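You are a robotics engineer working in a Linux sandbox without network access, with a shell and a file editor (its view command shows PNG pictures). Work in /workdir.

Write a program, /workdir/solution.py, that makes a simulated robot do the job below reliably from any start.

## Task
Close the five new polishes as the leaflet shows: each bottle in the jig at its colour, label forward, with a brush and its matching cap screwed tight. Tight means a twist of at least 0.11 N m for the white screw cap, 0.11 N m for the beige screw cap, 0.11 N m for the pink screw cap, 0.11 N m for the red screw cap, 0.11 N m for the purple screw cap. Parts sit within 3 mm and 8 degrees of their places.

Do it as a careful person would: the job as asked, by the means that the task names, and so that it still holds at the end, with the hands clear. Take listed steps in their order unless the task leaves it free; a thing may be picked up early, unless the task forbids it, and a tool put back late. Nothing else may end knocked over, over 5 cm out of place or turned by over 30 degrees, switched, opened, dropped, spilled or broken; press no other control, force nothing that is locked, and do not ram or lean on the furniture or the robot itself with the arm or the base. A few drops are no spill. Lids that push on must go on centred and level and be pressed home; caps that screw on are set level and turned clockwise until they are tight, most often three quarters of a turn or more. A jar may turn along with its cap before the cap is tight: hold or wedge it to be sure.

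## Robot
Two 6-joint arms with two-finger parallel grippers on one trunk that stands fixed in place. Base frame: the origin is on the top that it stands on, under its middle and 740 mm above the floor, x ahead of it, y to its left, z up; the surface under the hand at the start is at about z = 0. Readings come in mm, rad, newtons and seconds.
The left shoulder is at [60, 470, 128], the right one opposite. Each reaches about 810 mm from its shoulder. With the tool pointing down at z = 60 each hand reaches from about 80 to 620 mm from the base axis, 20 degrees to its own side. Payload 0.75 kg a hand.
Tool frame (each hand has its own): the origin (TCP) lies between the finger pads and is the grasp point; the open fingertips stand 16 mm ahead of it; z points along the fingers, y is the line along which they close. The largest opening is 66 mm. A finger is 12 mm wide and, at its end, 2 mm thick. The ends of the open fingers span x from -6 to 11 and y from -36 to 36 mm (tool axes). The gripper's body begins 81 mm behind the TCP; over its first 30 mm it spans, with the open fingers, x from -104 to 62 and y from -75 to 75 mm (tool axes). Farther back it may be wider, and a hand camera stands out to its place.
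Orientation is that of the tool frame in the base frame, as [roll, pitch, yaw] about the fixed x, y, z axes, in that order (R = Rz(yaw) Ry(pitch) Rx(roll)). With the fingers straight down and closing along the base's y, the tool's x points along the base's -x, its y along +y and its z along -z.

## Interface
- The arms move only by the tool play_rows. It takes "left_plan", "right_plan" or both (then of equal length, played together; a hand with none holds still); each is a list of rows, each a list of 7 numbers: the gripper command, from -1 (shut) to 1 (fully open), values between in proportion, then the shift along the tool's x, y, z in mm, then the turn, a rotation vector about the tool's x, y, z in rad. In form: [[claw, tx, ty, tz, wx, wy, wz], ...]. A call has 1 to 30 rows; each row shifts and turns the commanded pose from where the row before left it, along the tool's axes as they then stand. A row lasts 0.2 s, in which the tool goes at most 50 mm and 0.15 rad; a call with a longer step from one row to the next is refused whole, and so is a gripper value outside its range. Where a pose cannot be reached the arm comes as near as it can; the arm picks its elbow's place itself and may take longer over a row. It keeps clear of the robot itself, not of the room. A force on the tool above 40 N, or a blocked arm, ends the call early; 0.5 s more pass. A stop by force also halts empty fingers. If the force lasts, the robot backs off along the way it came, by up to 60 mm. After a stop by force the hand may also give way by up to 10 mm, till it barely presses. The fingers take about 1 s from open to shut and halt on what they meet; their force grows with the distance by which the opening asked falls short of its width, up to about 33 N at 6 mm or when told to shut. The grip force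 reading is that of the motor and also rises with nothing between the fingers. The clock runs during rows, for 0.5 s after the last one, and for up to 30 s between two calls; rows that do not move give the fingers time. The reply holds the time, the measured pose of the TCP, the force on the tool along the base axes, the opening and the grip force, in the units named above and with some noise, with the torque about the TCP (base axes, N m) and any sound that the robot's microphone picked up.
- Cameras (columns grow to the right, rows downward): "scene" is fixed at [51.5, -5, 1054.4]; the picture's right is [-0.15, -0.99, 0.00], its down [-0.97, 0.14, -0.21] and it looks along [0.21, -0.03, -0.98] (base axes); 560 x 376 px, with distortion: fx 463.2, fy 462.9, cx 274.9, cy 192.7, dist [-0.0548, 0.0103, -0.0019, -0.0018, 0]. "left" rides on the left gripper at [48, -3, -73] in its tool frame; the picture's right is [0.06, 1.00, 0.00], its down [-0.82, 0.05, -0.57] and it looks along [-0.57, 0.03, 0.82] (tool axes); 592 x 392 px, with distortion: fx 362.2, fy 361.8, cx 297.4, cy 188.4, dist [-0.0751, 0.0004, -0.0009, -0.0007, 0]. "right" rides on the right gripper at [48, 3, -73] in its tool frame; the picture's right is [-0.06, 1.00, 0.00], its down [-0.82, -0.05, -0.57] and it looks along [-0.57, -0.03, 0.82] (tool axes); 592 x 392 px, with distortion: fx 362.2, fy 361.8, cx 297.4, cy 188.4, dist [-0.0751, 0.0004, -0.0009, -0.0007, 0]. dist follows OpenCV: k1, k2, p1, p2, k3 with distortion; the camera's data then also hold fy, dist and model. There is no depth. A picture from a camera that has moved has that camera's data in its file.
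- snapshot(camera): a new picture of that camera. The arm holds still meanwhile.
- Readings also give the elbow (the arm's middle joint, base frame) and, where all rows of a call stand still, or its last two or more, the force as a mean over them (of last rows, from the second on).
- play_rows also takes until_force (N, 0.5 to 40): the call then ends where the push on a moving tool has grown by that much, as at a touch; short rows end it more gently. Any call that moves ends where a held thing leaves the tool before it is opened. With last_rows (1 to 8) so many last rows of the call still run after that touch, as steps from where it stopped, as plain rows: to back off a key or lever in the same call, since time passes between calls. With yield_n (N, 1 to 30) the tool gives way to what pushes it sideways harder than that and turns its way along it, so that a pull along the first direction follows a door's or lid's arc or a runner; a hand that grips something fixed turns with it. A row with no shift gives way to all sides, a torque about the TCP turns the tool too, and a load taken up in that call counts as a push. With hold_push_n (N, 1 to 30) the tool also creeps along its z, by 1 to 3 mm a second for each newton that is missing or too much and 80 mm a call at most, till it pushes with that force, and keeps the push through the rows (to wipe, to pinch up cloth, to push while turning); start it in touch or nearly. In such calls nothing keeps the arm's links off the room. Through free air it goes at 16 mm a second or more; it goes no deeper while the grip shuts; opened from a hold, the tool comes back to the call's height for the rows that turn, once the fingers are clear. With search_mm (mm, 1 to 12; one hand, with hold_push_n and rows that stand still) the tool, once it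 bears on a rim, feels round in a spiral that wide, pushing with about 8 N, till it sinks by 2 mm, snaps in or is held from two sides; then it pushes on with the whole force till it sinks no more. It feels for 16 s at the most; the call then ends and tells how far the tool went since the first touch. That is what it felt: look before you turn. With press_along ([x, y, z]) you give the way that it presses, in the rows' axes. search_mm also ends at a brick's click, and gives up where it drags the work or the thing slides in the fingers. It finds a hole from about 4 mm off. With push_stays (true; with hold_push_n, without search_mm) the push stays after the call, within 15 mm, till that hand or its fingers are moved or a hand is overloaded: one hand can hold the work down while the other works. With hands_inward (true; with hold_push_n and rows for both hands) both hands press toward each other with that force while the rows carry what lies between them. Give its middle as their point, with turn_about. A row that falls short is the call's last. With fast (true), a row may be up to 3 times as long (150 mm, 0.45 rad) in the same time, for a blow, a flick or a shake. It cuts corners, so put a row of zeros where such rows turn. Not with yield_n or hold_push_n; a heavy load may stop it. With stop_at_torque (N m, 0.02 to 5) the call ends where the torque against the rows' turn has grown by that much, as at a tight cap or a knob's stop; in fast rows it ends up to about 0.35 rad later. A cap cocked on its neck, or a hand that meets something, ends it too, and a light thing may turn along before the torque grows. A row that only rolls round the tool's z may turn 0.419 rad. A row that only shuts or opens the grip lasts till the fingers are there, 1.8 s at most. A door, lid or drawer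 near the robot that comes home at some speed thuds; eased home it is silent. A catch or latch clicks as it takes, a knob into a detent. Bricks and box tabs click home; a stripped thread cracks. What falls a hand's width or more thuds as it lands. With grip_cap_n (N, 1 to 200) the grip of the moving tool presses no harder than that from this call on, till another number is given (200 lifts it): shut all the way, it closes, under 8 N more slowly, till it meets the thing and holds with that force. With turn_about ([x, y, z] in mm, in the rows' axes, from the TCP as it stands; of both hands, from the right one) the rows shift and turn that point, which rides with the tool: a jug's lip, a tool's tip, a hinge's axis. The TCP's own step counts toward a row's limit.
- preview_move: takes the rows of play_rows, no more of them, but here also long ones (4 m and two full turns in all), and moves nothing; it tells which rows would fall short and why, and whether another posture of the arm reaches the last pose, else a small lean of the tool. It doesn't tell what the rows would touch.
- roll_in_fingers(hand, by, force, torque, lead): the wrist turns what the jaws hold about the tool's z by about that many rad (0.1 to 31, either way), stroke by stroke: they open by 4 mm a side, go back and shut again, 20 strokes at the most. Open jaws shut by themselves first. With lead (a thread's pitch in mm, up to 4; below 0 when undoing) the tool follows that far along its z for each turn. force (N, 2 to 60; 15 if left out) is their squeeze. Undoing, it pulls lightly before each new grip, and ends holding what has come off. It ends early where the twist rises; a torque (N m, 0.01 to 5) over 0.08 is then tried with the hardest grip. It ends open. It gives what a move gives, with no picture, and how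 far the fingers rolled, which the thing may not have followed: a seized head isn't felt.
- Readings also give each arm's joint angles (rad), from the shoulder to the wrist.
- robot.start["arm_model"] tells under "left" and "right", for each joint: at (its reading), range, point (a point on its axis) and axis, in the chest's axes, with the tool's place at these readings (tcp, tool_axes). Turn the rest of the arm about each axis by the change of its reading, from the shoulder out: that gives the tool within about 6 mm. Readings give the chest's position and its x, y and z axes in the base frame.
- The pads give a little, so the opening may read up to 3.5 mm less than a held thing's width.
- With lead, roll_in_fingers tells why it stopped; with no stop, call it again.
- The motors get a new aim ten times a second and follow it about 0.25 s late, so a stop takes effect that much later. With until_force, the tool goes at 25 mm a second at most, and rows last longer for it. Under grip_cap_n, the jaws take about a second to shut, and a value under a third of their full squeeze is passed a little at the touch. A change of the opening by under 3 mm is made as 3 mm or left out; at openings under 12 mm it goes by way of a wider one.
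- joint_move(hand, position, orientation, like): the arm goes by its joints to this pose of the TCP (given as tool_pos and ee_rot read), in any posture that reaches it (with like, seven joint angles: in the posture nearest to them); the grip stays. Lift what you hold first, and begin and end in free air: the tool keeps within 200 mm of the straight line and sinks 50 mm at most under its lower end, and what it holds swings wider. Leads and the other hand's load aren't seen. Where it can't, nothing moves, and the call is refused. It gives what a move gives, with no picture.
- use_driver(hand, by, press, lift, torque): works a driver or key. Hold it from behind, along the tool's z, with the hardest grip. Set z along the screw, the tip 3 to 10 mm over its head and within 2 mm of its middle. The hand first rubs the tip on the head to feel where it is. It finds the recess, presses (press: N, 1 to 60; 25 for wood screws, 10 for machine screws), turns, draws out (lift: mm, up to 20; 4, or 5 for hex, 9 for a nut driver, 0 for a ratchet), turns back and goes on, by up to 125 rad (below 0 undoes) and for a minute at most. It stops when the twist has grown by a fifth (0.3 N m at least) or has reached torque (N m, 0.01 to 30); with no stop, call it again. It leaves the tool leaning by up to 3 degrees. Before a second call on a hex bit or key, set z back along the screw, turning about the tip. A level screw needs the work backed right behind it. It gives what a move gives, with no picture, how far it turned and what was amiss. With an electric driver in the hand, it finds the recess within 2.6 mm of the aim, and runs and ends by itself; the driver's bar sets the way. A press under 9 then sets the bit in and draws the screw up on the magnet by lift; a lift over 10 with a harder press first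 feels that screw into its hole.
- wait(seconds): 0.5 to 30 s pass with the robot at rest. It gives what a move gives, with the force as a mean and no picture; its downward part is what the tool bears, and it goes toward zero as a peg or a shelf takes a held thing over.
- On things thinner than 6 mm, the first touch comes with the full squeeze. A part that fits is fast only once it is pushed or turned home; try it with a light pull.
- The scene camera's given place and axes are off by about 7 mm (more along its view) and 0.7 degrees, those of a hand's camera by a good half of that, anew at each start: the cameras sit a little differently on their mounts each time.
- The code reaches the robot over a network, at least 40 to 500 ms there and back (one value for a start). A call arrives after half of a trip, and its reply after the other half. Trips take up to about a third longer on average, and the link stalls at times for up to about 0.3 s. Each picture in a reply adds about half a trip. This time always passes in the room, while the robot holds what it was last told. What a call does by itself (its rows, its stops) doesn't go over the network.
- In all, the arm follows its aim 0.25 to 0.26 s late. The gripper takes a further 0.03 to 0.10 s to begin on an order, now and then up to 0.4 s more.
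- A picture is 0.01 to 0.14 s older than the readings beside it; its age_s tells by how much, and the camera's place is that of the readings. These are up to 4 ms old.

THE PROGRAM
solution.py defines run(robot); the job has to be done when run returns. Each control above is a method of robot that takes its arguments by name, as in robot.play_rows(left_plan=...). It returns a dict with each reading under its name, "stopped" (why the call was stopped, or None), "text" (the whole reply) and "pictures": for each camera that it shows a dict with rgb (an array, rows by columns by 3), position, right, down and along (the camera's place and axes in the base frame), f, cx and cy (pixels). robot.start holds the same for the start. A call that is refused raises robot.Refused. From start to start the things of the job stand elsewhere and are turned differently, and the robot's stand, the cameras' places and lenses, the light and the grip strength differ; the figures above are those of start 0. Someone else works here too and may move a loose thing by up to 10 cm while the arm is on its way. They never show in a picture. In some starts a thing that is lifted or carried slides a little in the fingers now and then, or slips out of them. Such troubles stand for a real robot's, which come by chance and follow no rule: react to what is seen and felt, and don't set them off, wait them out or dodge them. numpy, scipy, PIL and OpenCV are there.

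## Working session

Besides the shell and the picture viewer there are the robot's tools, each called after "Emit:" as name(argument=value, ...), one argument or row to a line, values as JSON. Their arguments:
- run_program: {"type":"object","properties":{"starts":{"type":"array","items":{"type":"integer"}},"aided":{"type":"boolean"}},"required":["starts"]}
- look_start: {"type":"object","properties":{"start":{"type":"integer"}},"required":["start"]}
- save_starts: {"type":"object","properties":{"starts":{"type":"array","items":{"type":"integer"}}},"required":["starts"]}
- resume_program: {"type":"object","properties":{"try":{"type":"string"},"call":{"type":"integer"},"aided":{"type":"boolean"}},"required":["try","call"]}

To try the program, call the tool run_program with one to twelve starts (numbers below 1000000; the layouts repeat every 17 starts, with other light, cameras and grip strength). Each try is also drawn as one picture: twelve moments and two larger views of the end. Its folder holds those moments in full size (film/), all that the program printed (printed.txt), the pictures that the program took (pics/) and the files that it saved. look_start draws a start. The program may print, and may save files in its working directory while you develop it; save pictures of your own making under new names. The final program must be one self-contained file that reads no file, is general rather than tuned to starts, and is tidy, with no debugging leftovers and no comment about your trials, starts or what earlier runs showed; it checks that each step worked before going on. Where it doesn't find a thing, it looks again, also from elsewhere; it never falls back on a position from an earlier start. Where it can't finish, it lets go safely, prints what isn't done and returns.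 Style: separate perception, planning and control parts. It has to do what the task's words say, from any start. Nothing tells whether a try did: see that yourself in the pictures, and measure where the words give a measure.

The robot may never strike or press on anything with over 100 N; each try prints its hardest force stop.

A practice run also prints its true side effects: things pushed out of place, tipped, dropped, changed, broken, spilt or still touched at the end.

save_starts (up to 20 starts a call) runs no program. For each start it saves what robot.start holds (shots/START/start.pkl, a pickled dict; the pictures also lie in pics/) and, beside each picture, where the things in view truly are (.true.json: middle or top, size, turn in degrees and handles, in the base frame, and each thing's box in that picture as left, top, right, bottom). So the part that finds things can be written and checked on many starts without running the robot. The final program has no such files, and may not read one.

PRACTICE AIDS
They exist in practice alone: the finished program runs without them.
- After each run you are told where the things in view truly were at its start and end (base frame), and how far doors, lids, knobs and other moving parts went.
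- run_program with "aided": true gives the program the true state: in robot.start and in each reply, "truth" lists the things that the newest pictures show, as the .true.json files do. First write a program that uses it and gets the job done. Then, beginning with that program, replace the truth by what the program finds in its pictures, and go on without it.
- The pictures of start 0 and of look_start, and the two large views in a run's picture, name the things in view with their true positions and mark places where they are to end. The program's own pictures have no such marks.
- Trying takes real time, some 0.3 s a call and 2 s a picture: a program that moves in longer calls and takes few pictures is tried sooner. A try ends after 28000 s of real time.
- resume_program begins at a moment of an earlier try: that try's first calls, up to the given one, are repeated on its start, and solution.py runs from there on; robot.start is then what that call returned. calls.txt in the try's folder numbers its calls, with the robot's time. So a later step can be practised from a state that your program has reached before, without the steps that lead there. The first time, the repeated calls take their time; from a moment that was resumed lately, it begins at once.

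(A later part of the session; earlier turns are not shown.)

View /workdir/dev/a.png

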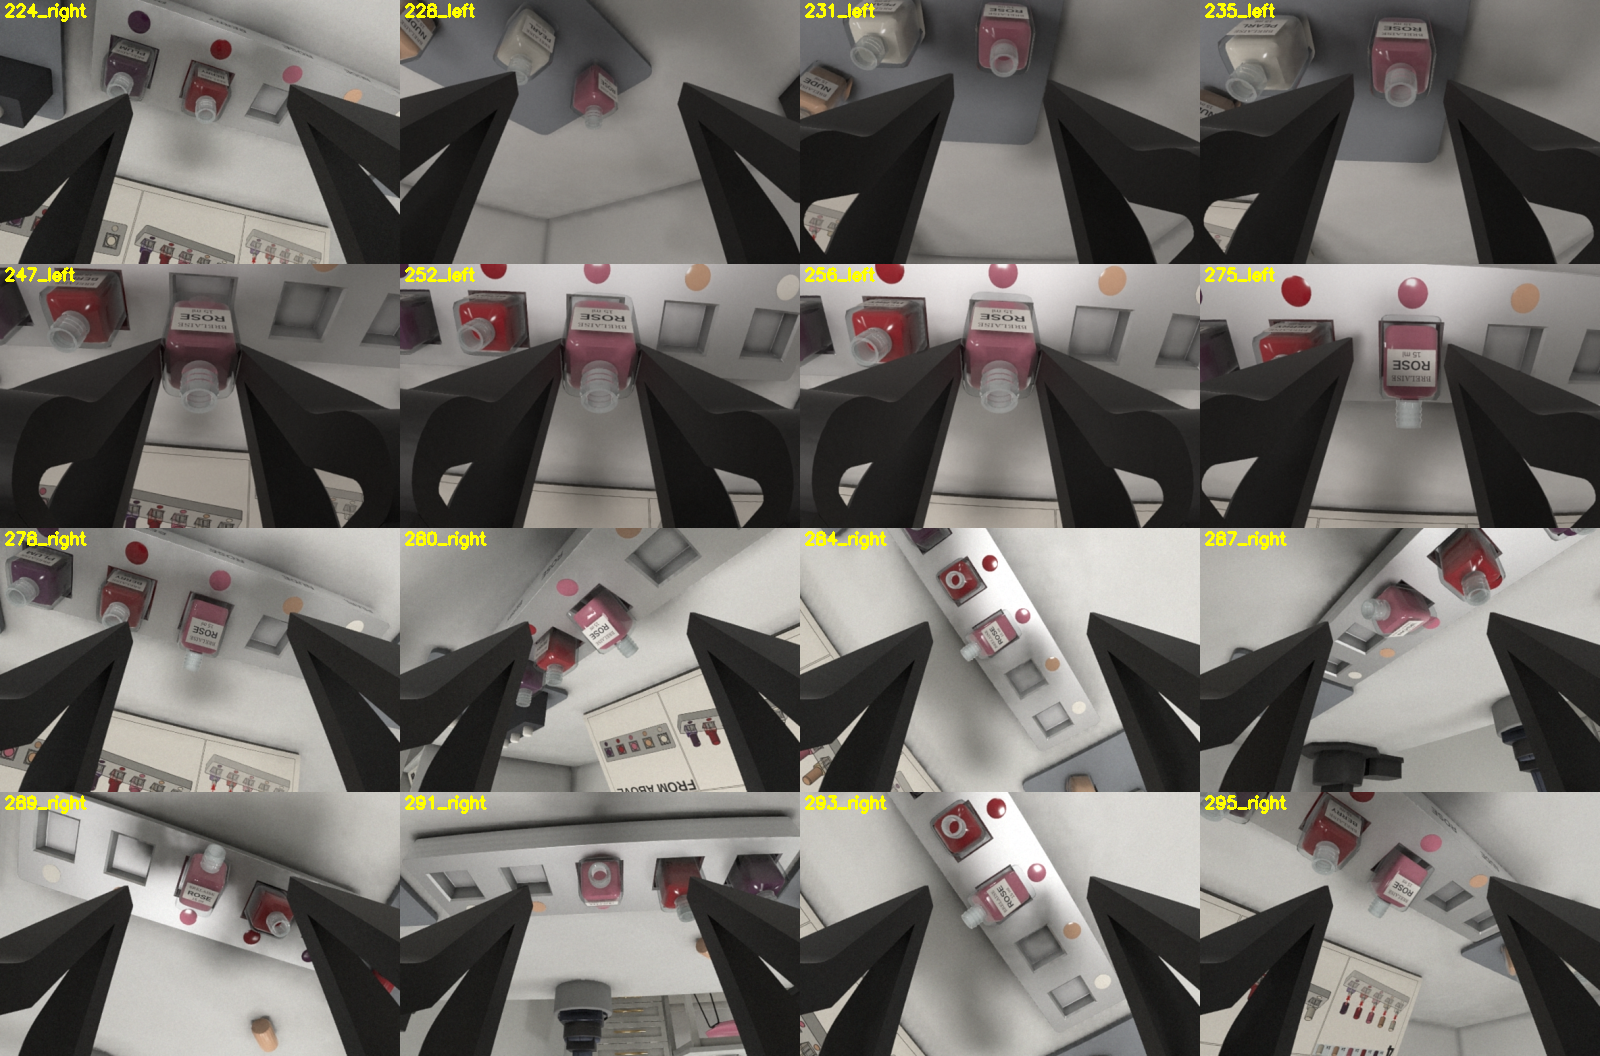

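```bash
cd /workdir; ls; ls runs/033_start402; sed -n 240,300p runs/033_start402/calls.txt; cat runs/033_start402/printed.txt | head -40
```

```text
dev
pics
runs
shots
solution.py
start0
calls.txt
film
film.png
pics
printed.txt
solution.py
240 502.5 s snapshot
241 503.9 s play_rows
242 505.1 s play_rows
243 510.0 s play_rows
244 510.3 s snapshot
245 515.1 s play_rows
246 515.3 s snapshot
247 519.3 s play_rows
248 519.5 s snapshot
249 523.4 s play_rows
250 523.6 s snapshot
251 529.0 s play_rows
252 529.3 s snapshot
253 532.8 s play_rows
254 533.1 s snapshot
255 537.8 s play_rows
256 538.1 s snapshot
257 540.4 s play_rows
258 547.3 s play_rows
259 549.6 s play_rows
260 549.9 s snapshot
261 551.5 s play_rows
262 552.9 s play_rows
263 553.1 s snapshot
264 554.8 s play_rows
265 556.2 s play_rows
266 557.5 s play_rows
267 558.9 s play_rows
268 560.2 s play_rows
269 561.6 s play_rows
270 563.4 s play_rows
271 565.4 s play_rows
272 565.6 s snapshot
273 573.0 s play_rows
274 574.4 s play_rows
275 575.8 s play_rows
276 576.0 s snapshot
277 578.0 s play_rows
278 578.2 s snapshot
279 580.1 s play_rows
280 581.5 s play_rows
281 582.9 s play_rows
282 584.2 s play_rows
283 584.5 s snapshot
284 586.4 s play_rows
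285 587.7 s play_rows
286 589.1 s play_rows
287 590.4 s play_rows
288 591.8 s play_rows
289 593.2 s play_rows
290 595.9 s play_rows
291 598.0 s play_rows
292 598.3 s snapshot
293 600.4 s play_rows
294 603.3 s play_rows
295 603.5 s snapshot
296 607.0 s play_rows
297 607.2 s snapshot
298 608.6 s play_rows
299 610.2 s play_rows
300 611.4 s play_rows
setback: the right arm was stopped: stopped in row 6 (right hand): the held thing left the tool; the commanded pose is now the measured one
setback: the purple bottle did not get to its place
setback: the label of the pink bottle does not face forward
setback: the pink bottle did not get to its place
setback: the label of the pink bottle does not face forward
setback: the pink bottle did not get to its place
setback: the hand does not get down to the pink bottle
setback: the label of the pink bottle does not face forward
setback: the pink bottle did not get to its place
setback: the hand does not get down to the pink bottle
setback: something was moved near the pink bottle
setback: something was moved near the pink bottle
setback: the hand does not get down to the pink bottle
white polish: closed
beige polish: closed
pink polish: not done, its bottle is not in the jig
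red polish: closed
purple polish: closed
```

```bash
cd /workdir/dev/src; wc -l *; cat i_hands*
```

```text
   150 a_geometry.py
   156 b_shapes.py
   203 c_vision.py
   408 d_things.py
   125 e_space.py
   308 f_plan.py
   190 g_arm.py
   402 h_watch.py
   268 i_hands.py
    85 j_job.py
  2295 total


# ======================================================================================================================
# Control: taking, setting and screwing
# ======================================================================================================================

def receiver(kind, pocket):
    """The outline, in the jig's frame, of what takes a part of this kind at a pocket."""
    def placed(outline, sunk, seat):
        return outline[outline[:, Z] > sunk] + np.r_[POCKETS[pocket, :2], seat, np.zeros(10)]

    if kind is BOTTLES:
        return JIG
    neck = placed(BOTTLE, 30, BOTTLES.seat)
    return neck if kind is BRUSHES else np.vstack([neck, placed(BRUSH, BRUSHES.entry, BRUSHES.seat)])


class Handling:
    """What the hands do with the parts."""

    PINCH = (PAD, 0, TIP - 5)       # the point of the tool that is steered when it is empty
    FIRM = 34.0                     # a part that catches higher over its place would pivot in the fingers if pressed
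    SNUG, TIGHT = 0.1, 0.2          # N m: where a cap is turned on with care, and where it is left

    def __init__(self, robot, watch, scene):
        self.robot, self.watch, self.scene = robot, watch, scene
        self.arm, self.style = robot.arms[0], None      # the working arm, and the way it takes things
        self.part, self.hold = None, None               # what it holds, and the pose of that in the tool frame
        self.doubtful = False                           # whether setting that has already failed

    def has_grip(self):
        return max(self.style.width - 3.8, 1.0) < self.arm.opening < self.style.width + 1.5

    def begin(self, arm, tool, style):
        """Bring an arm over a tool pose with its fingers ready, the other one being out of the way."""
        self.robot.make_way(arm)
        self.arm, self.style = arm, style
        arm.jaws(style.opening)
        self.robot.go(arm, raised(arm.model, tool, STANDOFF))

    def carry(self, move):
        """Take a part and set it at its goal; if that keeps failing, put it down on the table."""
        depth = self.grasp(move)
        for attempt in range(3):
            self.doubtful = attempt > 0
            try:
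                if not self.doubtful:
                    self.arm.rise(max(depth + 14, 30))
                    self.hold = self.check_hold(self.arm.snap())
                return self.set(move.goal, move.pocket)
            except Setback as setback:
                print("setback:", setback)
                say('SETBACK in carry',setback)
                self.get_clear()
                if self.part is None:
                    raise Setback(f"the {move.part} did not get to its place") from None
                if isinstance(setback, PlaceGone):
                    break
        self.put_down()
        raise Setback(f"the {move.part} had to be put down")

    def grasp(self, move):
        """Close the fingers on a part, following it by sight on the way down; return how deep it sits in a hole."""
        part, kind, arm = move.part, move.part.kind, self.robot.arm_of(move.model)
        arm.model.mishaps.append(part.pose @ move.grip)
        self.begin(arm, part.pose @ move.grip, move.style)
        for height in (STANDOFF, 24):
            if height < STANDOFF:
                arm.descend(part.pose @ move.grip, self.PINCH, height, step=12)
            before = part.pose
            in_place = self.watch.observe(arm.snap(), part)
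            if not in_place or np.any(np.abs(gap(part.pose, before)) > [12, 12, 12, 0.4, 0.4, 0.4]):
                raise Setback(f"something was moved near the {part}")
        goal = part.pose @ move.grip
        with contextlib.suppress(Setback):      # what counts is how near the hand has got
            arm.centre(goal, self.PINCH, 1.5)
            if arm.descend(goal, self.PINCH, -1.0 if move.style.by == "stem" else 0.0) < 3:
                arm.centre(goal, self.PINCH, 1.2)
        if np.any(np.abs(arm.offset(goal, self.PINCH) + 0.75 * UP) > [3.5, 3.5, 4.25]):
            part.looks = 0
            raise Setback(f"the hand does not get down to the {part}")
        arm.jaws(0)
        say('  gripped',part,arm.opening,gap(arm.pose,goal)*[1,1,1,57,57,57])
        if not self.has_grip():
            part.looks = 0
            raise Setback(f"the fingers missed the {part}")
        arm.model.mishaps.pop()
        at_pinch, depth = shift(z=kind.pinches[0][0]), max(part.sunk, 0)
        planned, found = (hold @ move.twin @ at_pinch for hold in (inverse(move.grip), inverse(arm.pose) @ part.pose))
        self.part, self.hold = part, nudge(planned, gap(found, planned) * [1, 0, 1, 0, 1, 0]) @ inverse(at_pinch)
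        self.watch.lose(part)
        return depth

    def check_grip(self):
        if not self.has_grip():
            raise Setback(f"the {self.part} slipped out of the fingers")

    def check_hold(self, view):
        """Make sure that the part is still in the fingers, and see how it sits there."""
        self.check_grip()
        hold, slid = fit_held(view, self.part, self.hold, 0.09 if self.doubtful else 0.16)
        at=shift(z=self.part.kind.pinches[0][0]) #D
        say('  HOLD',self.part,gap(hold@at,self.hold@at)*[1,1,1,57,57,57],'SLID' if slid else '',self.hold[:3].ravel().round(4).tolist())
        if slid:
            self.hold = hold
        view.hide(silhouette(view, self.part, view.tool @ hold))
        return hold

    def aim(self, view, goal, pocket):
        """The goal as the picture shows it."""
        if pocket is None:
            return goal
        fit = fit_outline([view], receiver(self.part.kind, pocket), self.scene.jig,
                          trust([1.0, 1.0, 0.4, 0.02, 0.02, 0.02]), (5, 3, 2, 1.3))
        say('  AIM',gap(fit.pose,self.scene.jig)[:3],round(fit.quality,2),round(fit.shown,2))
        if fit.shown > 0.3 and fit.quality < 0.2:
            raise PlaceGone(f"the place for the {self.part} is not where it was")
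        return goal if fit.quality < 0.35 else shift(*gap(fit.pose, self.scene.jig)[:2]) @ goal

    def rate_goals(self, goal):
        """The twins of a goal, and the ease of setting the held part at each."""
        goals = twins(self.part.kind, goal)
        tools = shift(z=[2, 4.5])[:, None] @ goals @ inverse(self.hold)
        down, nearly = ease(self.arm.model, tools, self.style.opening, self.scene.obstacles())
        return goals, np.maximum(down, nearly - 1.5)

    def set(self, goal, pocket):
        """Set the held part at the goal: in its place at a pocket or, with none, on the table."""
        arm, part, kind = self.arm, self.part, self.part.kind
        entry = 0.0 if pocket is None else kind.entry
        goals, worth = self.rate_goals(goal)
        if not np.isfinite(worth.max()):
            raise Setback(f"the {part} cannot be set the way it is held")
        goal = goals[np.argmax(worth)]
        tool = goal @ inverse(self.hold)
        arm.model.mishaps.append(tool)
        self.robot.go(arm, raised(arm.model, tool, max(STANDOFF, entry + SAG)), held_spheres(kind, self.hold))
        tool, foot = self.line_up(goal, pocket, entry)
        self.insert(tool, foot, entry)
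        arm.model.mishaps.pop()
        arm.jaws(self.style.opening)
        part.pose, part.pocket, part.last, part.turned, self.part = goal, pocket, None, 0.0, None
        part.oriented, part.sunk = (kind is BRUSHES, -1.0) if pocket is None else (True, kind.sunk)
        arm.rise(STANDOFF)
        if pocket is not None:
            self.watch.verify(part, arm.snap())
            if kind is BOTTLES:
                self.watch.check_label(part)

    def line_up(self, goal, pocket, entry):
        """By sight, bring the held part just over its goal; return the tool's pose there and the part's foot in it."""
        arm = self.arm
        arm.descend(goal @ inverse(self.hold), self.hold[:3, 3], entry + 16, step=12)
        for look, height in enumerate(entry + np.array([12, 4, 4, 4, 4])):
            view = arm.snap()
            hold = self.check_hold(view)
            tool, foot = self.aim(view, goal, pocket) @ inverse(hold), hold[:3, 3]
            offset = arm.offset(tool, foot)
            say('  over',height,offset)
            if np.hypot(*offset[:2]) < 0.8 and offset[Z] < entry + 6:
                break
            arm.descend(tool, foot, height, step=5 if look else 9)
            arm.centre(tool, foot, 0.7 if look else 1.5)
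            if look >= 2 and np.hypot(*offset[:2]) < 3:
                break
        return tool, foot

    def insert(self, tool, foot, entry):
        """Lower the held part till it is borne at its goal, feeling for the way in where it catches."""
        arm, give = self.arm, 11 if self.part.kind is BRUSHES else 5
        left = arm.descend(tool, foot, step=5, give=give)
        for _ in range(2):
            if entry and 3.5 < left < self.FIRM:
                self.check_grip()
                arm.feel()
                say('  FELT',arm.offset(tool,foot),arm.reply['text'][-150:].replace('\n',' '))
                left = arm.descend(tool, foot, step=5, give=give)
        arm.relax()
        self.check_grip()
        if left > (3.5 if entry else 10):
            raise Setback(f"the {self.part} does not go in")

    def put_down(self):
        """Get rid of the held part gently: on open ground if it can be, else straight below."""
        rests = list(table_rests(self.scene, self.part, 2))
        worth = np.array([self.rate_goals(rest)[1].max() for rest in rests])
        for i in np.argsort(-worth)[:min(3, np.isfinite(worth).sum())]:
            if self.part is not None:
                try:
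                    return self.set(rests[i], None)
                except Setback:
                    self.get_clear()
        if self.part is not None:
            with contextlib.suppress(Setback):
                self.arm.descend(shift(z=-self.arm.pose[Z, 3]) @ self.arm.pose, self.PINCH, give=5)
            self.part.last, self.part = self.arm.pose[:3, 3], None
            self.get_clear()

    def get_clear(self):
        """After a setback, see whether the working hand still holds something, and lift it over all things."""
        arm = self.arm
        for _ in range(2):
            with contextlib.suppress(Setback):
                arm.play([], rest=2)
                if self.part is not None and not self.has_grip():
                    self.part.last, self.part = arm.pose[:3, 3], None
                if self.part is None and arm.width < 1:
                    arm.jaws(arm.opening + LEEWAY + 2)
                if arm.pose[Z, 3] < 125:
                    arm.rise(125 - arm.pose[Z, 3])
                return

    def screw(self, cap):
        """Turn a cap that has been set on its bottle, stroke by stroke, until it is tight."""
        def worth(option):
            arm, start, span = option
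            return span + 0.3 * (span > 0 and arm is self.arm and arm.model.joints(start)[2] > 0.7)

        seat, style = self.scene.seat(CAPS, cap.pocket), Style(CAPS, leeway=LEEWAY + 2)
        arm, start, span = max(((arm, *screwing_sweep(arm.model, seat, style.opening, self.scene.obstacles(cap)))
                                for arm in self.robot.nearest_first(cap.middle)), key=worth)
        if span < 0.5:
            raise Setback(f"no hand can turn the {cap}")
        self.begin(arm, start, style)
        self.watch.verify(cap, arm.snap())
        if cap.looks:
            self.begin(arm, start, style)
        snug, axis = False, (0, 0, self.PINCH[Z])
        arm.descend(start, axis, 16, step=10)
        arm.centre(start, axis, 1.0)
        for stroke in range(int(3.2 * 2 * np.pi / span) + 2):
            arm.descend(start, axis, 1.5 + cap.pose[Z, 3] - seat[Z, 3])
            arm.centre(start, axis, 1.2 if stroke else 0.8)
            arm.jaws(0)
            if not self.has_grip():
                raise Setback(f"the fingers missed the {cap}")
            begin = arm.q[5]
            snug = snug or arm.roll(span, 0.12, THREAD_PITCH, stop_at_torque=self.SNUG) is not None
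            say('  stroke',arm.hand,round(arm.q[5]-begin,2),arm.pose[:3,3]-start[:3,3],round(arm.twist,2),arm.reply[arm.hand+'_force'],arm.opening,snug)
            if snug:
                cap.tight = self.tighten(begin + span + 0.1)
                snug = arm.q[5] > begin + span
            if cap.tight and cap.turned + arm.q[5] - begin < 2 * np.pi:
                cap.tight = False
                arm.roll(begin - arm.q[5], 0.12, THREAD_PITCH)
                raise Setback(f"the {cap} binds before it is down")
            cap.turned += arm.q[5] - begin
            cap.pose = self.scene.seat(CAPS, cap.pocket, cap.turned)
            arm.jaws(style.opening)
            if cap.tight:
                break
            arm.roll(begin - arm.q[5], 0.4, rest=1)
        say('  SCREWED',cap,cap.tight,round(cap.turned/6.283,2))
        if not cap.tight:
            raise Setback(f"the {cap} does not get tight")
        cap.pose = shift(z=-THREAD_LENGTH) @ seat
        arm.rise(STANDOFF)
        self.watch.verify(cap, arm.snap())

    def tighten(self, limit):
        """Turn on in small steps, up to this angle of the wrist; True once the twist is well over what is asked."""
        arm, twists, best = self.arm, [0.0] * 3, 0.0
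        while arm.q[5] < limit and len(twists) < 21 and best < self.TIGHT:
            arm.roll(0.05, 0.05, THREAD_PITCH, rest=1)
            twists.append(arm.twist)
            best = max(best, np.mean(twists[-3:]))
        say('   creep',np.array(twists[3:]))
        return best >= self.TIGHT * (1.0 if len(twists) < 21 else 0.8)
```

```bash
cd /workdir/dev/src; cat g_arm* h_watch*
```

```text
# ======================================================================================================================
# Control: one arm
# ======================================================================================================================

class Setback(Exception):
    """A step did not go as planned; the job looks again and tries anew."""


class PlaceGone(Setback):
    """What is to take the held part is not where it was, so that there is no use in trying again there."""


class Arm:
    """Moves one hand to true poses, making up for the friction in its joints."""

    LONGEST_ROW = (49.0, 0.148)                                     # its shift and its turn
    STIR = np.array([0.001, 0.003, 0.002, 0.002, 0.002, 0.003])     # smaller steps do not count as a joint's motion
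    LEEWAYS = np.array([0.2, 0.2, 1.2, 0.014, 0.014, 0.014])        # shifts and turns that count alike in steering
    TOUCH = 7.0                                                     # N; friction alone reads as less than this

    def __init__(self, robot, hand):
        self.robot, self.hand, self.reply = robot, hand, robot.start
        self.model = ArmModel(hand, inverse(self.read_pose()) @ camera_pose(robot.start["pictures"][hand]))
        self.aim = self.q               # where the joints are told to be
        self.trend = np.zeros(6)        # the way each joint went last
        self.driven = np.zeros(6, bool)
        self.width = self.opening

    def read_pose(self):
        axes = Rotation.from_euler("xyz", self.reply[self.hand + "_ee_rot"]).as_matrix()
        return make_pose(axes, self.reply[self.hand + "_tool_pos"])

    @property
    def q(self):
        return backward(self.hand, self.read_pose())

    @property
    def pose(self):
        return self.model.tool(self.q)

    @property
    def opening(self):
        return self.reply[self.hand + "_opening"]

    @property
    def push(self):
        """The force in N with which the hand presses down."""
        return self.reply.get(self.hand + "_mean force", self.reply[self.hand + "_force"])[Z]

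    @property
    def twist(self):
        """The torque in N m that the wrist exerts about the tool's axis."""
        return -float(np.dot(self.reply[self.hand + "_moment"], self.read_pose()[:3, Z]))

    def play(self, steps, rest=0, **options):
        """Play rows (shift and turn in the tool's axes) and some still ones; return why they stopped, if they did."""
        claw = float(np.clip(self.width / 33 - 1, -1, 1))
        rows = [[claw, *map(float, step)] for step in list(steps) + [np.zeros(6)] * rest]
        for first in range(0, len(rows), 30):
            try:
                self.reply = self.robot.play_rows(**{self.hand + "_plan": rows[first:first + 30]}, **options)
            except self.robot.Refused as refusal:
                self.aim = self.q
                raise Setback(f"a move was refused: {refusal}") from None
            if self.reply["stopped"] or "out of reach" in self.reply["text"]:
                self.aim = self.q
                return self.reply["stopped"] or "out of reach"
        return None

    def command(self, aims, rest):
        """Send the joints' aims through these values, the first of which is the present one."""
        poses = forward(self.hand, np.array(aims))[1]
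        steps = gap(inverse(poses[:-1]) @ poses[1:], np.eye(4))
        parts = np.ceil((np.linalg.norm(steps.reshape(-1, 2, 3), axis=2) / self.LONGEST_ROW).max(1))
        if parts.max() > 1:
            finer = [np.linspace(a, b, int(max(n, 1)) + 1)[1:] for a, b, n in zip(aims, aims[1:], parts)]
            return self.command([aims[0], *np.vstack(finer)], rest)
        self.aim = aims[-1]
        stopped = self.play(steps, rest)
        if stopped:
            raise Setback(f"the {self.hand} arm was stopped: {stopped}")

    def drive(self, targets, rest):
        """Go through joint angles, each joint's aim leading it by as much as its friction takes."""
        if np.isnan(targets).any():
            raise Setback("a pose is out of reach")
        before, aims = self.q, [self.aim]
        lead, self.driven = self.aim - before, np.zeros(6, bool)
        for q in targets:
            moves = np.abs(q - before) > self.STIR
            self.trend, before = np.where(moves, np.sign(q - before), self.trend), np.where(moves, q, before)
            self.driven |= moves
            lead = np.where(self.driven, self.trend * slack(q), lead)
            aims.append(q + lead)
        self.command(aims, rest)

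    def learn(self):
        """After a move through free air, take what friction does not explain for an offset of the joints."""
        q = self.q
        lead = self.aim - q
        self.aim = q + np.clip(lead + 0.7 * self.driven * (self.trend * slack(q) - lead), -slack(q), slack(q))

    def follow(self, path, rest=2):
        """Go through true tool poses in free air."""
        self.drive(self.model.joints(np.asarray(path)), rest)
        self.learn()

    def steer(self, goal, point):
        """Step toward a goal so that a point of the tool gets to its place.

        Shoulder and elbow are hard to reverse by a known amount, so a slight tilt of the wrist is preferred to that.
        """
        q, exact = self.q, self.model.joints(goal)
        if not np.isnan(exact).any():
            effect = gap(self.model.tool(exact + 1e-4 * np.eye(6)) @ shift(*point), goal @ shift(*point)) / 1e-4
            effect, heavy = effect.T / self.LEEWAYS[:, None], self.trend * [0, 1, 1, 0, 0, 0]
            bounds = np.where(heavy > 0, 0, -1), np.where(heavy < 0, 0, 1)
            onward = lsq_linear(effect, effect @ (exact - q), bounds, "bvls")
            if onward.cost < 1.0:
                exact = q + onward.x
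        self.drive([exact], rest=2)

    def offset(self, goal, point):
        """Where a point of the tool is, from its place in the goal."""
        return (apply(self.pose, point) - apply(goal, point))[0]

    def centre(self, goal, point, within):
        """Without changing its height, bring a point of the tool over its place in the goal."""
        level = raised(self.model, goal, self.offset(goal, point)[Z])
        trail=[] #D
        for tries in range(5):
            offset = self.offset(level, point)
            trail.append(f"{np.hypot(*offset[:2]):.1f}/{offset[Z]:.1f}") #D
            if np.hypot(*offset[:2]) < within * (1 + tries / 5):
                break
            self.steer(level, point)
            self.learn()
        if len(trail)>1: say('   centre',*trail) #D

    def descend(self, goal, point, until=0.0, step=6.0, give=9.0):
        """Lower a point of the tool straight toward its place till it is this high over it; return its height.

        It ends early where the hand is borne: where it presses, or lags behind its aim by more than give.
        """
        level = height = self.offset(goal, point)[Z]
        trail=[] #D
        while height > until + 0.9 and height - level < (2.5 if self.push > self.TOUCH else give):
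            asked = max((height - until) / np.ceil((height - until) / step), 2)
            level -= asked
            self.steer(raised(self.model, goal, level), point)
            before, height = height, self.offset(goal, point)[Z]
            trail.append(f"{np.hypot(*self.offset(goal,point)[:2]):.1f}/{height:.1f}({height-level:+.1f},{self.push:.0f}N)") #D
            if before - height > asked / 2 and self.push < self.TOUCH:
                self.learn()
                level = height
        say('   descend',until,*trail,np.degrees(gap(goal,self.pose)[3:]).round(1))
        return height

    def feel(self):
        """Press down lightly and feel round in a small spiral till what is held sinks in."""
        self.play([], rest=2, hold_push_n=3, search_mm=3, press_along=(-UP @ self.read_pose()[:3, :3]).tolist())
        self.aim = self.q

    def relax(self):
        """Stop pressing on whatever the hand touches."""
        self.command([self.aim, self.q], rest=2)

    def rise(self, height):
        """Go up, as far as the arm reaches."""
        path = line(self.pose, raised(self.model, self.pose, height), 10)
        reached = np.cumprod(joint_room(self.model.joints(path)) > -0.01).astype(bool)
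        if reached.any():
            self.follow(path[reached])

    def jaws(self, width):
        if abs(width - self.width) > 0.5:
            self.width = width
            self.play([], rest=4)

    def snap(self):
        return View(self.robot.snapshot(camera=self.hand)["pictures"][self.hand], self.model, self.opening)

    def roll(self, angle, step, lead=0.0, rest=0, **options):
        """Turn about the tool's axis alone, advancing by the lead for each turn."""
        count = max(1, int(np.ceil(abs(angle) / step)))
        row = np.array([0, 0, lead / (2 * np.pi), 0, 0, 1]) * angle / count
        self.aim = backward(self.hand, forward(self.hand, self.aim)[1] @ shift(z=row[Z] * count) @ turn(Z, angle))
        return self.play([row] * count, rest, **options)


# ======================================================================================================================
# Control: moving about and looking
# ======================================================================================================================

OVER_ALL = box(shift(), (1200, 1400, 124))      # the space that loose parts may fill


class Robot:
    """Both arms, of which one works while the other waits at its side."""

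    def __init__(self, robot, scene):
        self.scene = scene
        self.arms = [Arm(robot, hand) for hand in HANDS]
        self.waiting = set()

    def arm_of(self, model):
        return next(arm for arm in self.arms if arm.model is model)

    def nearest_first(self, point):
        return sorted(self.arms, key=lambda arm: np.linalg.norm(point[:2] - SHOULDER[arm.hand][:2]))

    def go(self, arm, goal, load=np.zeros((0, 4))):
        """Move a hand through free air, with the spheres of what it holds."""
        body = np.vstack([hand_spheres(max(arm.opening, arm.width)), load])
        path = route(arm.model, arm.pose, goal, body, self.scene.obstacles())
        if path is None:
            say('   no route',arm.hand,arm.pose[:3,3],goal[:3,3])
            raise Setback(f"the {arm.hand} arm finds no free way")
        self.waiting.discard(arm)
        arm.follow(path, rest=3)

    def go_to_any(self, arm, tools):
        """Move a hand to the first of these poses that it gets to; False if there is none."""
        for tool in tools:
            with contextlib.suppress(Setback):
                self.go(arm, tool)
                return True
            with contextlib.suppress(Setback):
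                arm.rise(30)
        return False

    def park(self, arm):
        if arm not in self.waiting:
            places = shift([250, 250, 300, 200], 0.93 * SHOULDER[arm.hand][Y], [220, 260, 240, 200]) @ attitude(0, 0)
            if not self.go_to_any(arm, places):
                raise Setback(f"the {arm.hand} arm does not get to its side")
            self.waiting.add(arm)

    def make_way(self, arm):
        for other in self.arms:
            if other is not arm:
                self.park(other)

    def usable(self, arm, tools):
        """Which of these poses an open hand may take to look from."""
        obstacles = self.scene.obstacles() + [OVER_ALL]
        return ((joint_room(arm.model.joints(tools)) > 0.12)
                & (clearance(arm.model, tools, hand_spheres(66), obstacles) > 12))

    def look_from(self, arm, tools):
        """A picture from the first of these poses that the arm can get to, or None."""
        tools = tools[self.usable(arm, tools)][:3]
        if len(tools):
            self.make_way(arm)
            if self.go_to_any(arm, tools):
                arm.jaws(66)
                return arm.snap()
        return None

    def overview(self, point, arm=None, far=300):
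        """A picture of the table around a point, or None."""
        for arm in [arm] if arm else self.nearest_first(point):
            outward = bearing(point - SHOULDER[arm.hand])
            view = self.look_from(arm, viewpoints(arm.model, point, outward + np.array([0, 0.6, -0.6, 1.5, -1.5]),
                                                  np.radians([-20, -10, 0, -30, 15]), [far, far - 50]))
            if view:
                return view
        return None


class Watch:
    """Keeps the scene true to the table by looking with the hand cameras."""

    SURVEY = ((330, 390), (330, 240), (330, 80), (220, 0), (110, 80), (110, 240), (220, 160), (200, 390))
    WIDER = ((420, 0), (420, 160), (450, 320), (400, 480), (20, 160), (20, 300), (240, 500))
    AROUND = np.array([(0, 0, 0), (-90, 0, 0), (0, 90, 0), (90, 0, 0), (0, -90, 0)])
    # Views of the jig: how far along it, the heading against the way from the shoulder, the lean (degrees), the range.
    CALIBRATION = ((-70, -70, -15, 200), (70, -70, 15, 240), (0, -35, 35, 220), (0, 0, -25, 300), (-70, 0, 0, 190),
                   (70, 10, -10, 190), (0, 35, 25, 260), (70, 70, -15, 200), (-70, 70, 15, 220), (0, 130, 0, 220))

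    def __init__(self, robot, scene):
        self.robot, self.scene = robot, scene
        self.sightings = []

    def sweep(self, places):
        """Pictures of these places, mirrored for the right arm."""
        views = [self.robot.overview(np.array([x, np.sign(SHOULDER[arm.hand][Y]) * y, 0.0]), arm)
                 for arm in self.robot.arms for x, y in places]
        return [view for view in views if view]

    def sight_jig(self, view):
        """Improve the calibration by a view, if the jig shows in it."""
        view.update()
        fit = find_jig(view, self.scene.jig)
        if fit:
            self.sightings.append((view, inverse(view.pose) @ fit.pose, fit.information))
            self.scene.jig, _ = calibrate(self.sightings, fit.pose if self.scene.jig is None else self.scene.jig)
            say('  jig',view.model.hand,round(fit.quality,2),_[-1].round(1))

    def calibrate(self):
        for arm in self.robot.arms:
            side = np.sign(SHOULDER[arm.hand][Y])
            for along, heading, lean, far in self.CALIBRATION:
                target = apply(self.scene.jig, [along, 0, JIG_SIZE[Z]])[0]
                headings = bearing(target - SHOULDER[arm.hand]) + side * np.radians(heading) * np.array([1, 0.6])
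                view = self.robot.look_from(arm, viewpoints(arm.model, target, headings,
                                                            np.radians([lean, lean / 2, 0, 15, 30]), [far, far + 40]))
                if view:
                    self.sight_jig(view)
                    yield view
        while True:
            self.scene.jig, misfits = calibrate(self.sightings, self.scene.jig)
            if misfits.max() < 5:
                break
            say('  outlier',misfits.max())
            self.sightings.pop(np.argmax(misfits))
        say('CAL',{a.hand:a.model.errors.tolist() for a in self.robot.arms})
< truncated 61 characters >self.sightings) < 5 for arm in self.robot.arms):
            raise Setback("the jig was not seen often enough to calibrate the arms")

    def map_scene(self):
        """Survey the table, calibrate both arms on the jig, and find all things."""
        scene, views = self.scene, []
        for places in (self.SURVEY, self.WIDER):
            views += self.sweep(places)
            for view in views:
                self.sight_jig(view)
            if scene.jig is not None:
                break
        else:
            raise Setback("the jig was not found")
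        for view in views:
            view.update()
        scene.leaflet = find_leaflet(views)
        views += list(self.calibrate())
        for view in views:
            view.update()
        scene.leaflet, scene.rack = find_leaflet(views), find_rack(views)
        if scene.leaflet is None or scene.rack is None:
            views += self.sweep(self.WIDER)
            scene.leaflet, scene.rack = find_leaflet(views), find_rack(views)
        if scene.leaflet is None or scene.rack is None:
            raise Setback("the leaflet or the brush rack was not found")
        for brush, hole in zip(scene.brushes, HOLES):
            brush.pose, brush.sunk = scene.rack @ shift(*hole), BRUSHES.sunk
        for pair in zip(scene.bottles, scene.caps):
            self.recognise(views, pair)
        self.sightings.clear()
        for part in scene.parts:
            if part.pose is None:
                self.search(part)
        scene.no_room = [column(*part.middle[:2], 60, BOARD_TOP) for part in scene.bottles if part.pose is not None]
        scene.mapped = True
        say('MAP jig',scene.jig[:2,3],np.degrees(bearing(scene.jig[:3,X])),'leaflet',scene.leaflet[:2,3],'rack',scene.rack[:2,3])

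    def guesses(self, views, part):
        """Where these views may show a loose part: each guess is a part of its own, and comes with its likeness."""
        found, spots = [], colour_spots(views, part, self.scene.is_open_ground)
        for spot in spots[:8] if part.kind is BRUSHES else spots:
            guess = Part(part.kind, part.colour, views=best_views(views, spot, 4))
            if guess.views:
                guess.pose, like = fit_resting(guess.views, guess, spot, self.scene.levels(part.kind, spot))[0]
                if self.scene.has_room(guess, part):
                    found.append((guess, like))
        return found

    def adopt(self, part, guess):
        part.pose, part.sunk, part.pocket, part.last = guess.pose, guess.sunk, guess.pocket, None
        part.views, part.looks = guess.views, guess.looks
        self.orient(part)

    def recognise(self, views, parts):
        """Find parts of one colour where these views show them beyond doubt."""
        def worth(choice):
            middles = [guess.middle for guess, _ in choice if guess]
            apart = all(np.linalg.norm(a - b) > 18 for a, b in itertools.combinations(middles, 2))
            return apart * sum(like for _, like in choice)

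        options = [[(None, 0.0)] + [found for found in self.guesses(views, part) if found[1] > part.kind.likeness]
                   for part in parts]
        for part, (guess, _) in zip(parts, max(itertools.product(*options), key=worth)):
            if guess:
                self.adopt(part, guess)
                say('  found',part,part.middle,round(_,2))

    def confirm(self, part, guess):
        """Look at a guess from close by and from two sides; if it holds, it is what is known of the part."""
        while guess.looks < 2:
            view = self.close_view(guess)
            if view is None:
                return False
            guess.views, guess.looks = guess.views + [view], guess.looks + 1
        if guess.nested:
            guess.pose, like = refit(guess.views, guess, guess.pose, slide=2.0, rise=1.0)
        else:
            guess.pose, like = fit_loose(guess.views, guess, self.scene.levels(part.kind, guess.core))
        say('  CONFIRM',part,guess.middle,np.degrees(np.arccos(0.9999*guess.pose[Z,Z])).round(),guess.nested,round(like,2))
        if like < part.kind.likeness - 0.04 or not self.scene.has_room(guess, part):
            return False
        self.adopt(part, guess)
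        return True

    def search(self, part):
        """Look for a missing part around where it was last seen, then all over the table."""
        near, tried, doubtful = [], [], []
        everywhere = [np.array([x, side * y, 0.0]) for x, y in self.SURVEY + self.WIDER for side in (1, -1)]
        if part.last is not None:
            near = part.last * [1, 1, 0] + self.AROUND
            everywhere.sort(key=lambda point: np.linalg.norm(point - part.last))
        part.last = None

        def holds(guesses):
            for guess, _ in best_first(guesses):
                if all(np.linalg.norm(guess.middle - middle) > 8 for middle in tried):
                    tried.append(guess.middle)
                    if self.confirm(part, guess):
                        return True
            return False

        for points in (near, everywhere):
            for view in filter(None, (self.robot.overview(point, far=260) for point in points)):
                self.observe(view)
                guesses = self.guesses([view], part)
                for nest in self.scene.nests(part):
                    if view.shows(apply(nest.pose, nest.outline[:, POINT])).mean() > 0.8:
                        nest.views = [view]
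                        guesses.append((nest, refit([view], nest, nest.pose, slide=2.0, rise=1.0)[1]))
                say('  search',part,view.eye,[(g.middle.round(),round(l,2)) for g,l in guesses if l>0.3])
                if holds([found for found in guesses if found[1] > part.kind.plausible]):
                    return
                doubtful += [found for found in guesses if 0.2 < found[1] <= part.kind.plausible]
            if holds(best_first(doubtful)[:3]):
                return
            doubtful = best_first(doubtful)[3:]

    def find_missing(self):
        """Look for the parts that have gone missing since the last time."""
        for part in 2 * self.scene.parts:
            if part.pose is None and part.last is not None:
                self.search(part)

    def lose(self, part):
        say('  LOST',part,part.middle)
        part.last, part.pose, part.pocket, part.sunk = part.middle, None, None, -1.0
        part.views, part.looks, part.oriented, part.tight = [], 0, False, False

    def blinds(self, part):
        """What may hide a part from a camera."""
        return self.scene.furniture() + self.scene.bodies(part)

    def orient(self, part):
        """Tell from a part's views which way round it is."""
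        part.oriented = part.kind is BRUSHES or part.pocket is not None
        if not part.oriented:
            evidence = face_evidence(part, part.views, self.blinds(part))
            part.pose = telling_faces(part)[np.argmax(evidence)][0]
            part.oriented = np.diff(np.sort(evidence)[-2:])[0] > 1.35
            say('  evidence',part,evidence,part.oriented)

    def follow_up(self, part, view):
        """Add a view to what is known of a loose part. False if the part is not where it was thought to be."""
        views = best_views(part.views, part.middle, 3) + [view]
        for afresh in (False,) if part.nested else (False, True) if part.looks >= 2 else (True,):
            if afresh:
                pose, _ = fit_loose(views, part, self.scene.levels(part.kind, part.core))
            else:
                pose, _ = refit(views, part, part.pose, tilt=0.2 if is_upright(part.pose) else 1.0)
            alone, like = refit([view], part, pose, slide=1.5)
            at=shift(z=part.mid_height) #D
            say('  follow',part,part.looks,afresh,np.degrees(np.arccos(0.99999*pose[Z,Z])).round(),gap(pose@at,part.pose@at)[:3],gap(alone@at,pose@at)*[1,1,1,57,57,57],round(like,2))
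            apart = np.linalg.norm(apply(alone, part.mid_height * UP) - apply(pose, part.mid_height * UP))
            if like > part.kind.plausible and apart < 2.5:
                part.pose, part.views = pose, part.views + [view]
                if afresh or not part.oriented:
                    self.orient(part)
                return True
        return False

    def follow_rack(self, view):
        """Keep up with the rack, which shifts a little as brushes are drawn from it."""
        scene = self.scene
        fit = fit_outline([view], RACK, scene.rack, on_table(3, 1.5), (7, 4, 2, 1.3))
        say('  rack',gap(fit.pose,scene.rack)*[1,1,1,57,57,57],round(fit.quality,2),round(fit.shown,2))
        moved = np.abs(apply(fit.pose, HOLES) - apply(scene.rack, HOLES)).max()
        if fit.quality > 0.5 and fit.shown > 0.3 and moved > 1.5:
            for brush in scene.brushes:
                if brush.nested and brush.pocket is None:
                    brush.pose, brush.views = fit.pose @ inverse(scene.rack) @ brush.pose, []
            scene.rack = fit.pose

    def follow_jig(self):
        """Look whether the jig has been shifted and, if so, measure it anew; what is set in it has gone along."""
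        scene = self.scene
        views = filter(None, (self.robot.overview(point) for point in scene.jig[:3, 3] + self.AROUND))
        found = next(filter(None, (find_jig(view, scene.jig) for view in views)), None)
        say('  JIG',found and (gap(found.pose,scene.jig)*[1,1,1,57,57,57],round(found.quality,2)))
        if found and np.abs(apply(found.pose, POCKETS) - apply(scene.jig, POCKETS))[:, :2].max() > 5:
            guess = shift(*found.pose[:2, 3]) @ turn(Z, bearing(found.pose[:3, X]))
            views = [self.robot.overview(point, far=240) for point in apply(guess, POCKETS[::2])]
            fit = fit_outline([view for view in views if view], JIG, guess, on_table(5, 3))
            say('  JIG ANEW',fit.pose[:3,3],np.degrees(bearing(fit.pose[:3,X])),round(fit.quality,2),sum(map(bool,views)))
            if fit.quality > 0.5:
                for part in scene.parts:
                    if part.pocket is not None:
                        part.pose = fit.pose @ inverse(scene.jig) @ part.pose
                scene.jig = fit.pose

    def observe(self, view, target=None):
        """Follow the target and the loose parts around it in a new view. False if one of them has been moved."""
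        in_place = True
        for part in self.scene.parts:
            if part.pose is None or part.pocket is not None or part.kind is BRUSHES and part is not target:
                continue
            top = apply(part.pose, [0, 0, 0.6 * part.kind.height])
            plain = (view.shows(apply(part.pose, part.outline[:, POINT])).mean() > 0.9 and view.scale(part.middle) > 1.1
                     and unhidden(view.eye, top + circle(9, 0, 6), self.blinds(part)))
            if part is target or plain:
                if self.follow_up(part, view):
                    part.looks += int(part is target or view.scale(part.middle) > 1.5)
                elif part is target or cover(view, part, part.pose)[1] < 0.2:
                    in_place = False
                    self.lose(part)
        return in_place

    def close_view(self, part, faces=()):
        """A picture of a part from where it shows these faces or tells most that is not yet known, or None."""
        blinds, middle = self.blinds(part), part.middle
        if not part.oriented and part.kind is not BRUSHES:
            evidence = face_evidence(part, part.views, blinds)
            faces = [face for (_, face), known in zip(telling_faces(part), evidence) if known > -1.4]
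        earlier = [unit(view.eye - middle) for view in part.views[len(part.views) - part.looks:]]
        for arm in self.robot.nearest_first(middle):
            tools = viewpoints(arm.model, middle, np.arange(0, 6.28, np.pi / 8), np.radians([-25, -10, 5, 20, 30]),
                               [165, 190, 220])
            tools = tools[self.robot.usable(arm, tools)]
            eyes = (tools @ arm.model.lens)[:, :3, 3]
            worth = [sum(legibility(part, eye, face, blinds) for face in faces)
                     + min([1.0] + [np.linalg.norm(unit(eye - middle) - way) / 0.7 for way in earlier])
                     + 2.0 * unhidden(eye, middle + circle(7, 0, 4), blinds) - np.linalg.norm(eye - middle) / 150
                     for eye in eyes]
            effort = np.abs(arm.model.joints(tools) - arm.q).max(1)
            view = self.robot.look_from(arm, tools[np.argsort(0.06 * effort - np.array(worth))])
            if view:
                return view
        return None

    def study(self, part):
        """Look at a loose part until its pose is sure and, if that can be seen, which way round it is."""
        for _ in range(6):
            if part.pose is None:
                self.search(part)
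            self.find_missing()
            if part.pose is None:
                raise Setback(f"the {part} was not found")
            if part.pocket is not None or part.oriented and part.looks >= 2:
                return
            view = self.close_view(part)
            if view is None:
                break
            if part.kind is BRUSHES and part.nested:
                self.follow_rack(view)
            self.observe(view, part)
        if part.looks < 2:
            raise Setback(f"the {part} could not be made out")

    def verify(self, part, view):
        """Make sure that a part sits where it was put, by this view or, failing that, by others."""
        part.views, part.looks = [], 0
        while view and part.looks < 3:
            pose, like = refit([view], part, part.pose, slide=1.5, rise=1.0)
            away = np.linalg.norm(apply(pose, part.mid_height * UP)[0] - part.middle)
            say('  SEAT',part,apply(pose, part.mid_height * UP)[0] - part.middle,round(like,2))
            if like > part.kind.plausible and away < 3.5:
                return
            part.views, part.looks = part.views + [view], part.looks + 1
            view = self.close_view(part)
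        self.lose(part)
        raise Setback(f"the {part} is not where it was put")

    def check_label(self, bottle):
        """Make sure that a bottle in the jig has its label forward; if it has not, it counts as loose again."""
        bottle.views, bottle.looks = [], 0
        while bottle.looks < 2 and (view := self.close_view(bottle, [bottle.pose @ LABEL])):
            bottle.views, bottle.looks = bottle.views + [view], bottle.looks + 1
            say('  LABEL',bottle,face_evidence(bottle, bottle.views, self.blinds(bottle)),round(label_evidence(view,bottle.pose@LABEL),1),round(sharpness(view.eye,bottle.pose@LABEL),2))
            if face_evidence(bottle, bottle.views, self.blinds(bottle))[0] > 0.5:
                return
        if face_evidence(bottle, bottle.views, self.blinds(bottle))[0] < -1:
            bottle.pocket, bottle.oriented = None, False
            raise Setback(f"the label of the {bottle} does not face forward")
```

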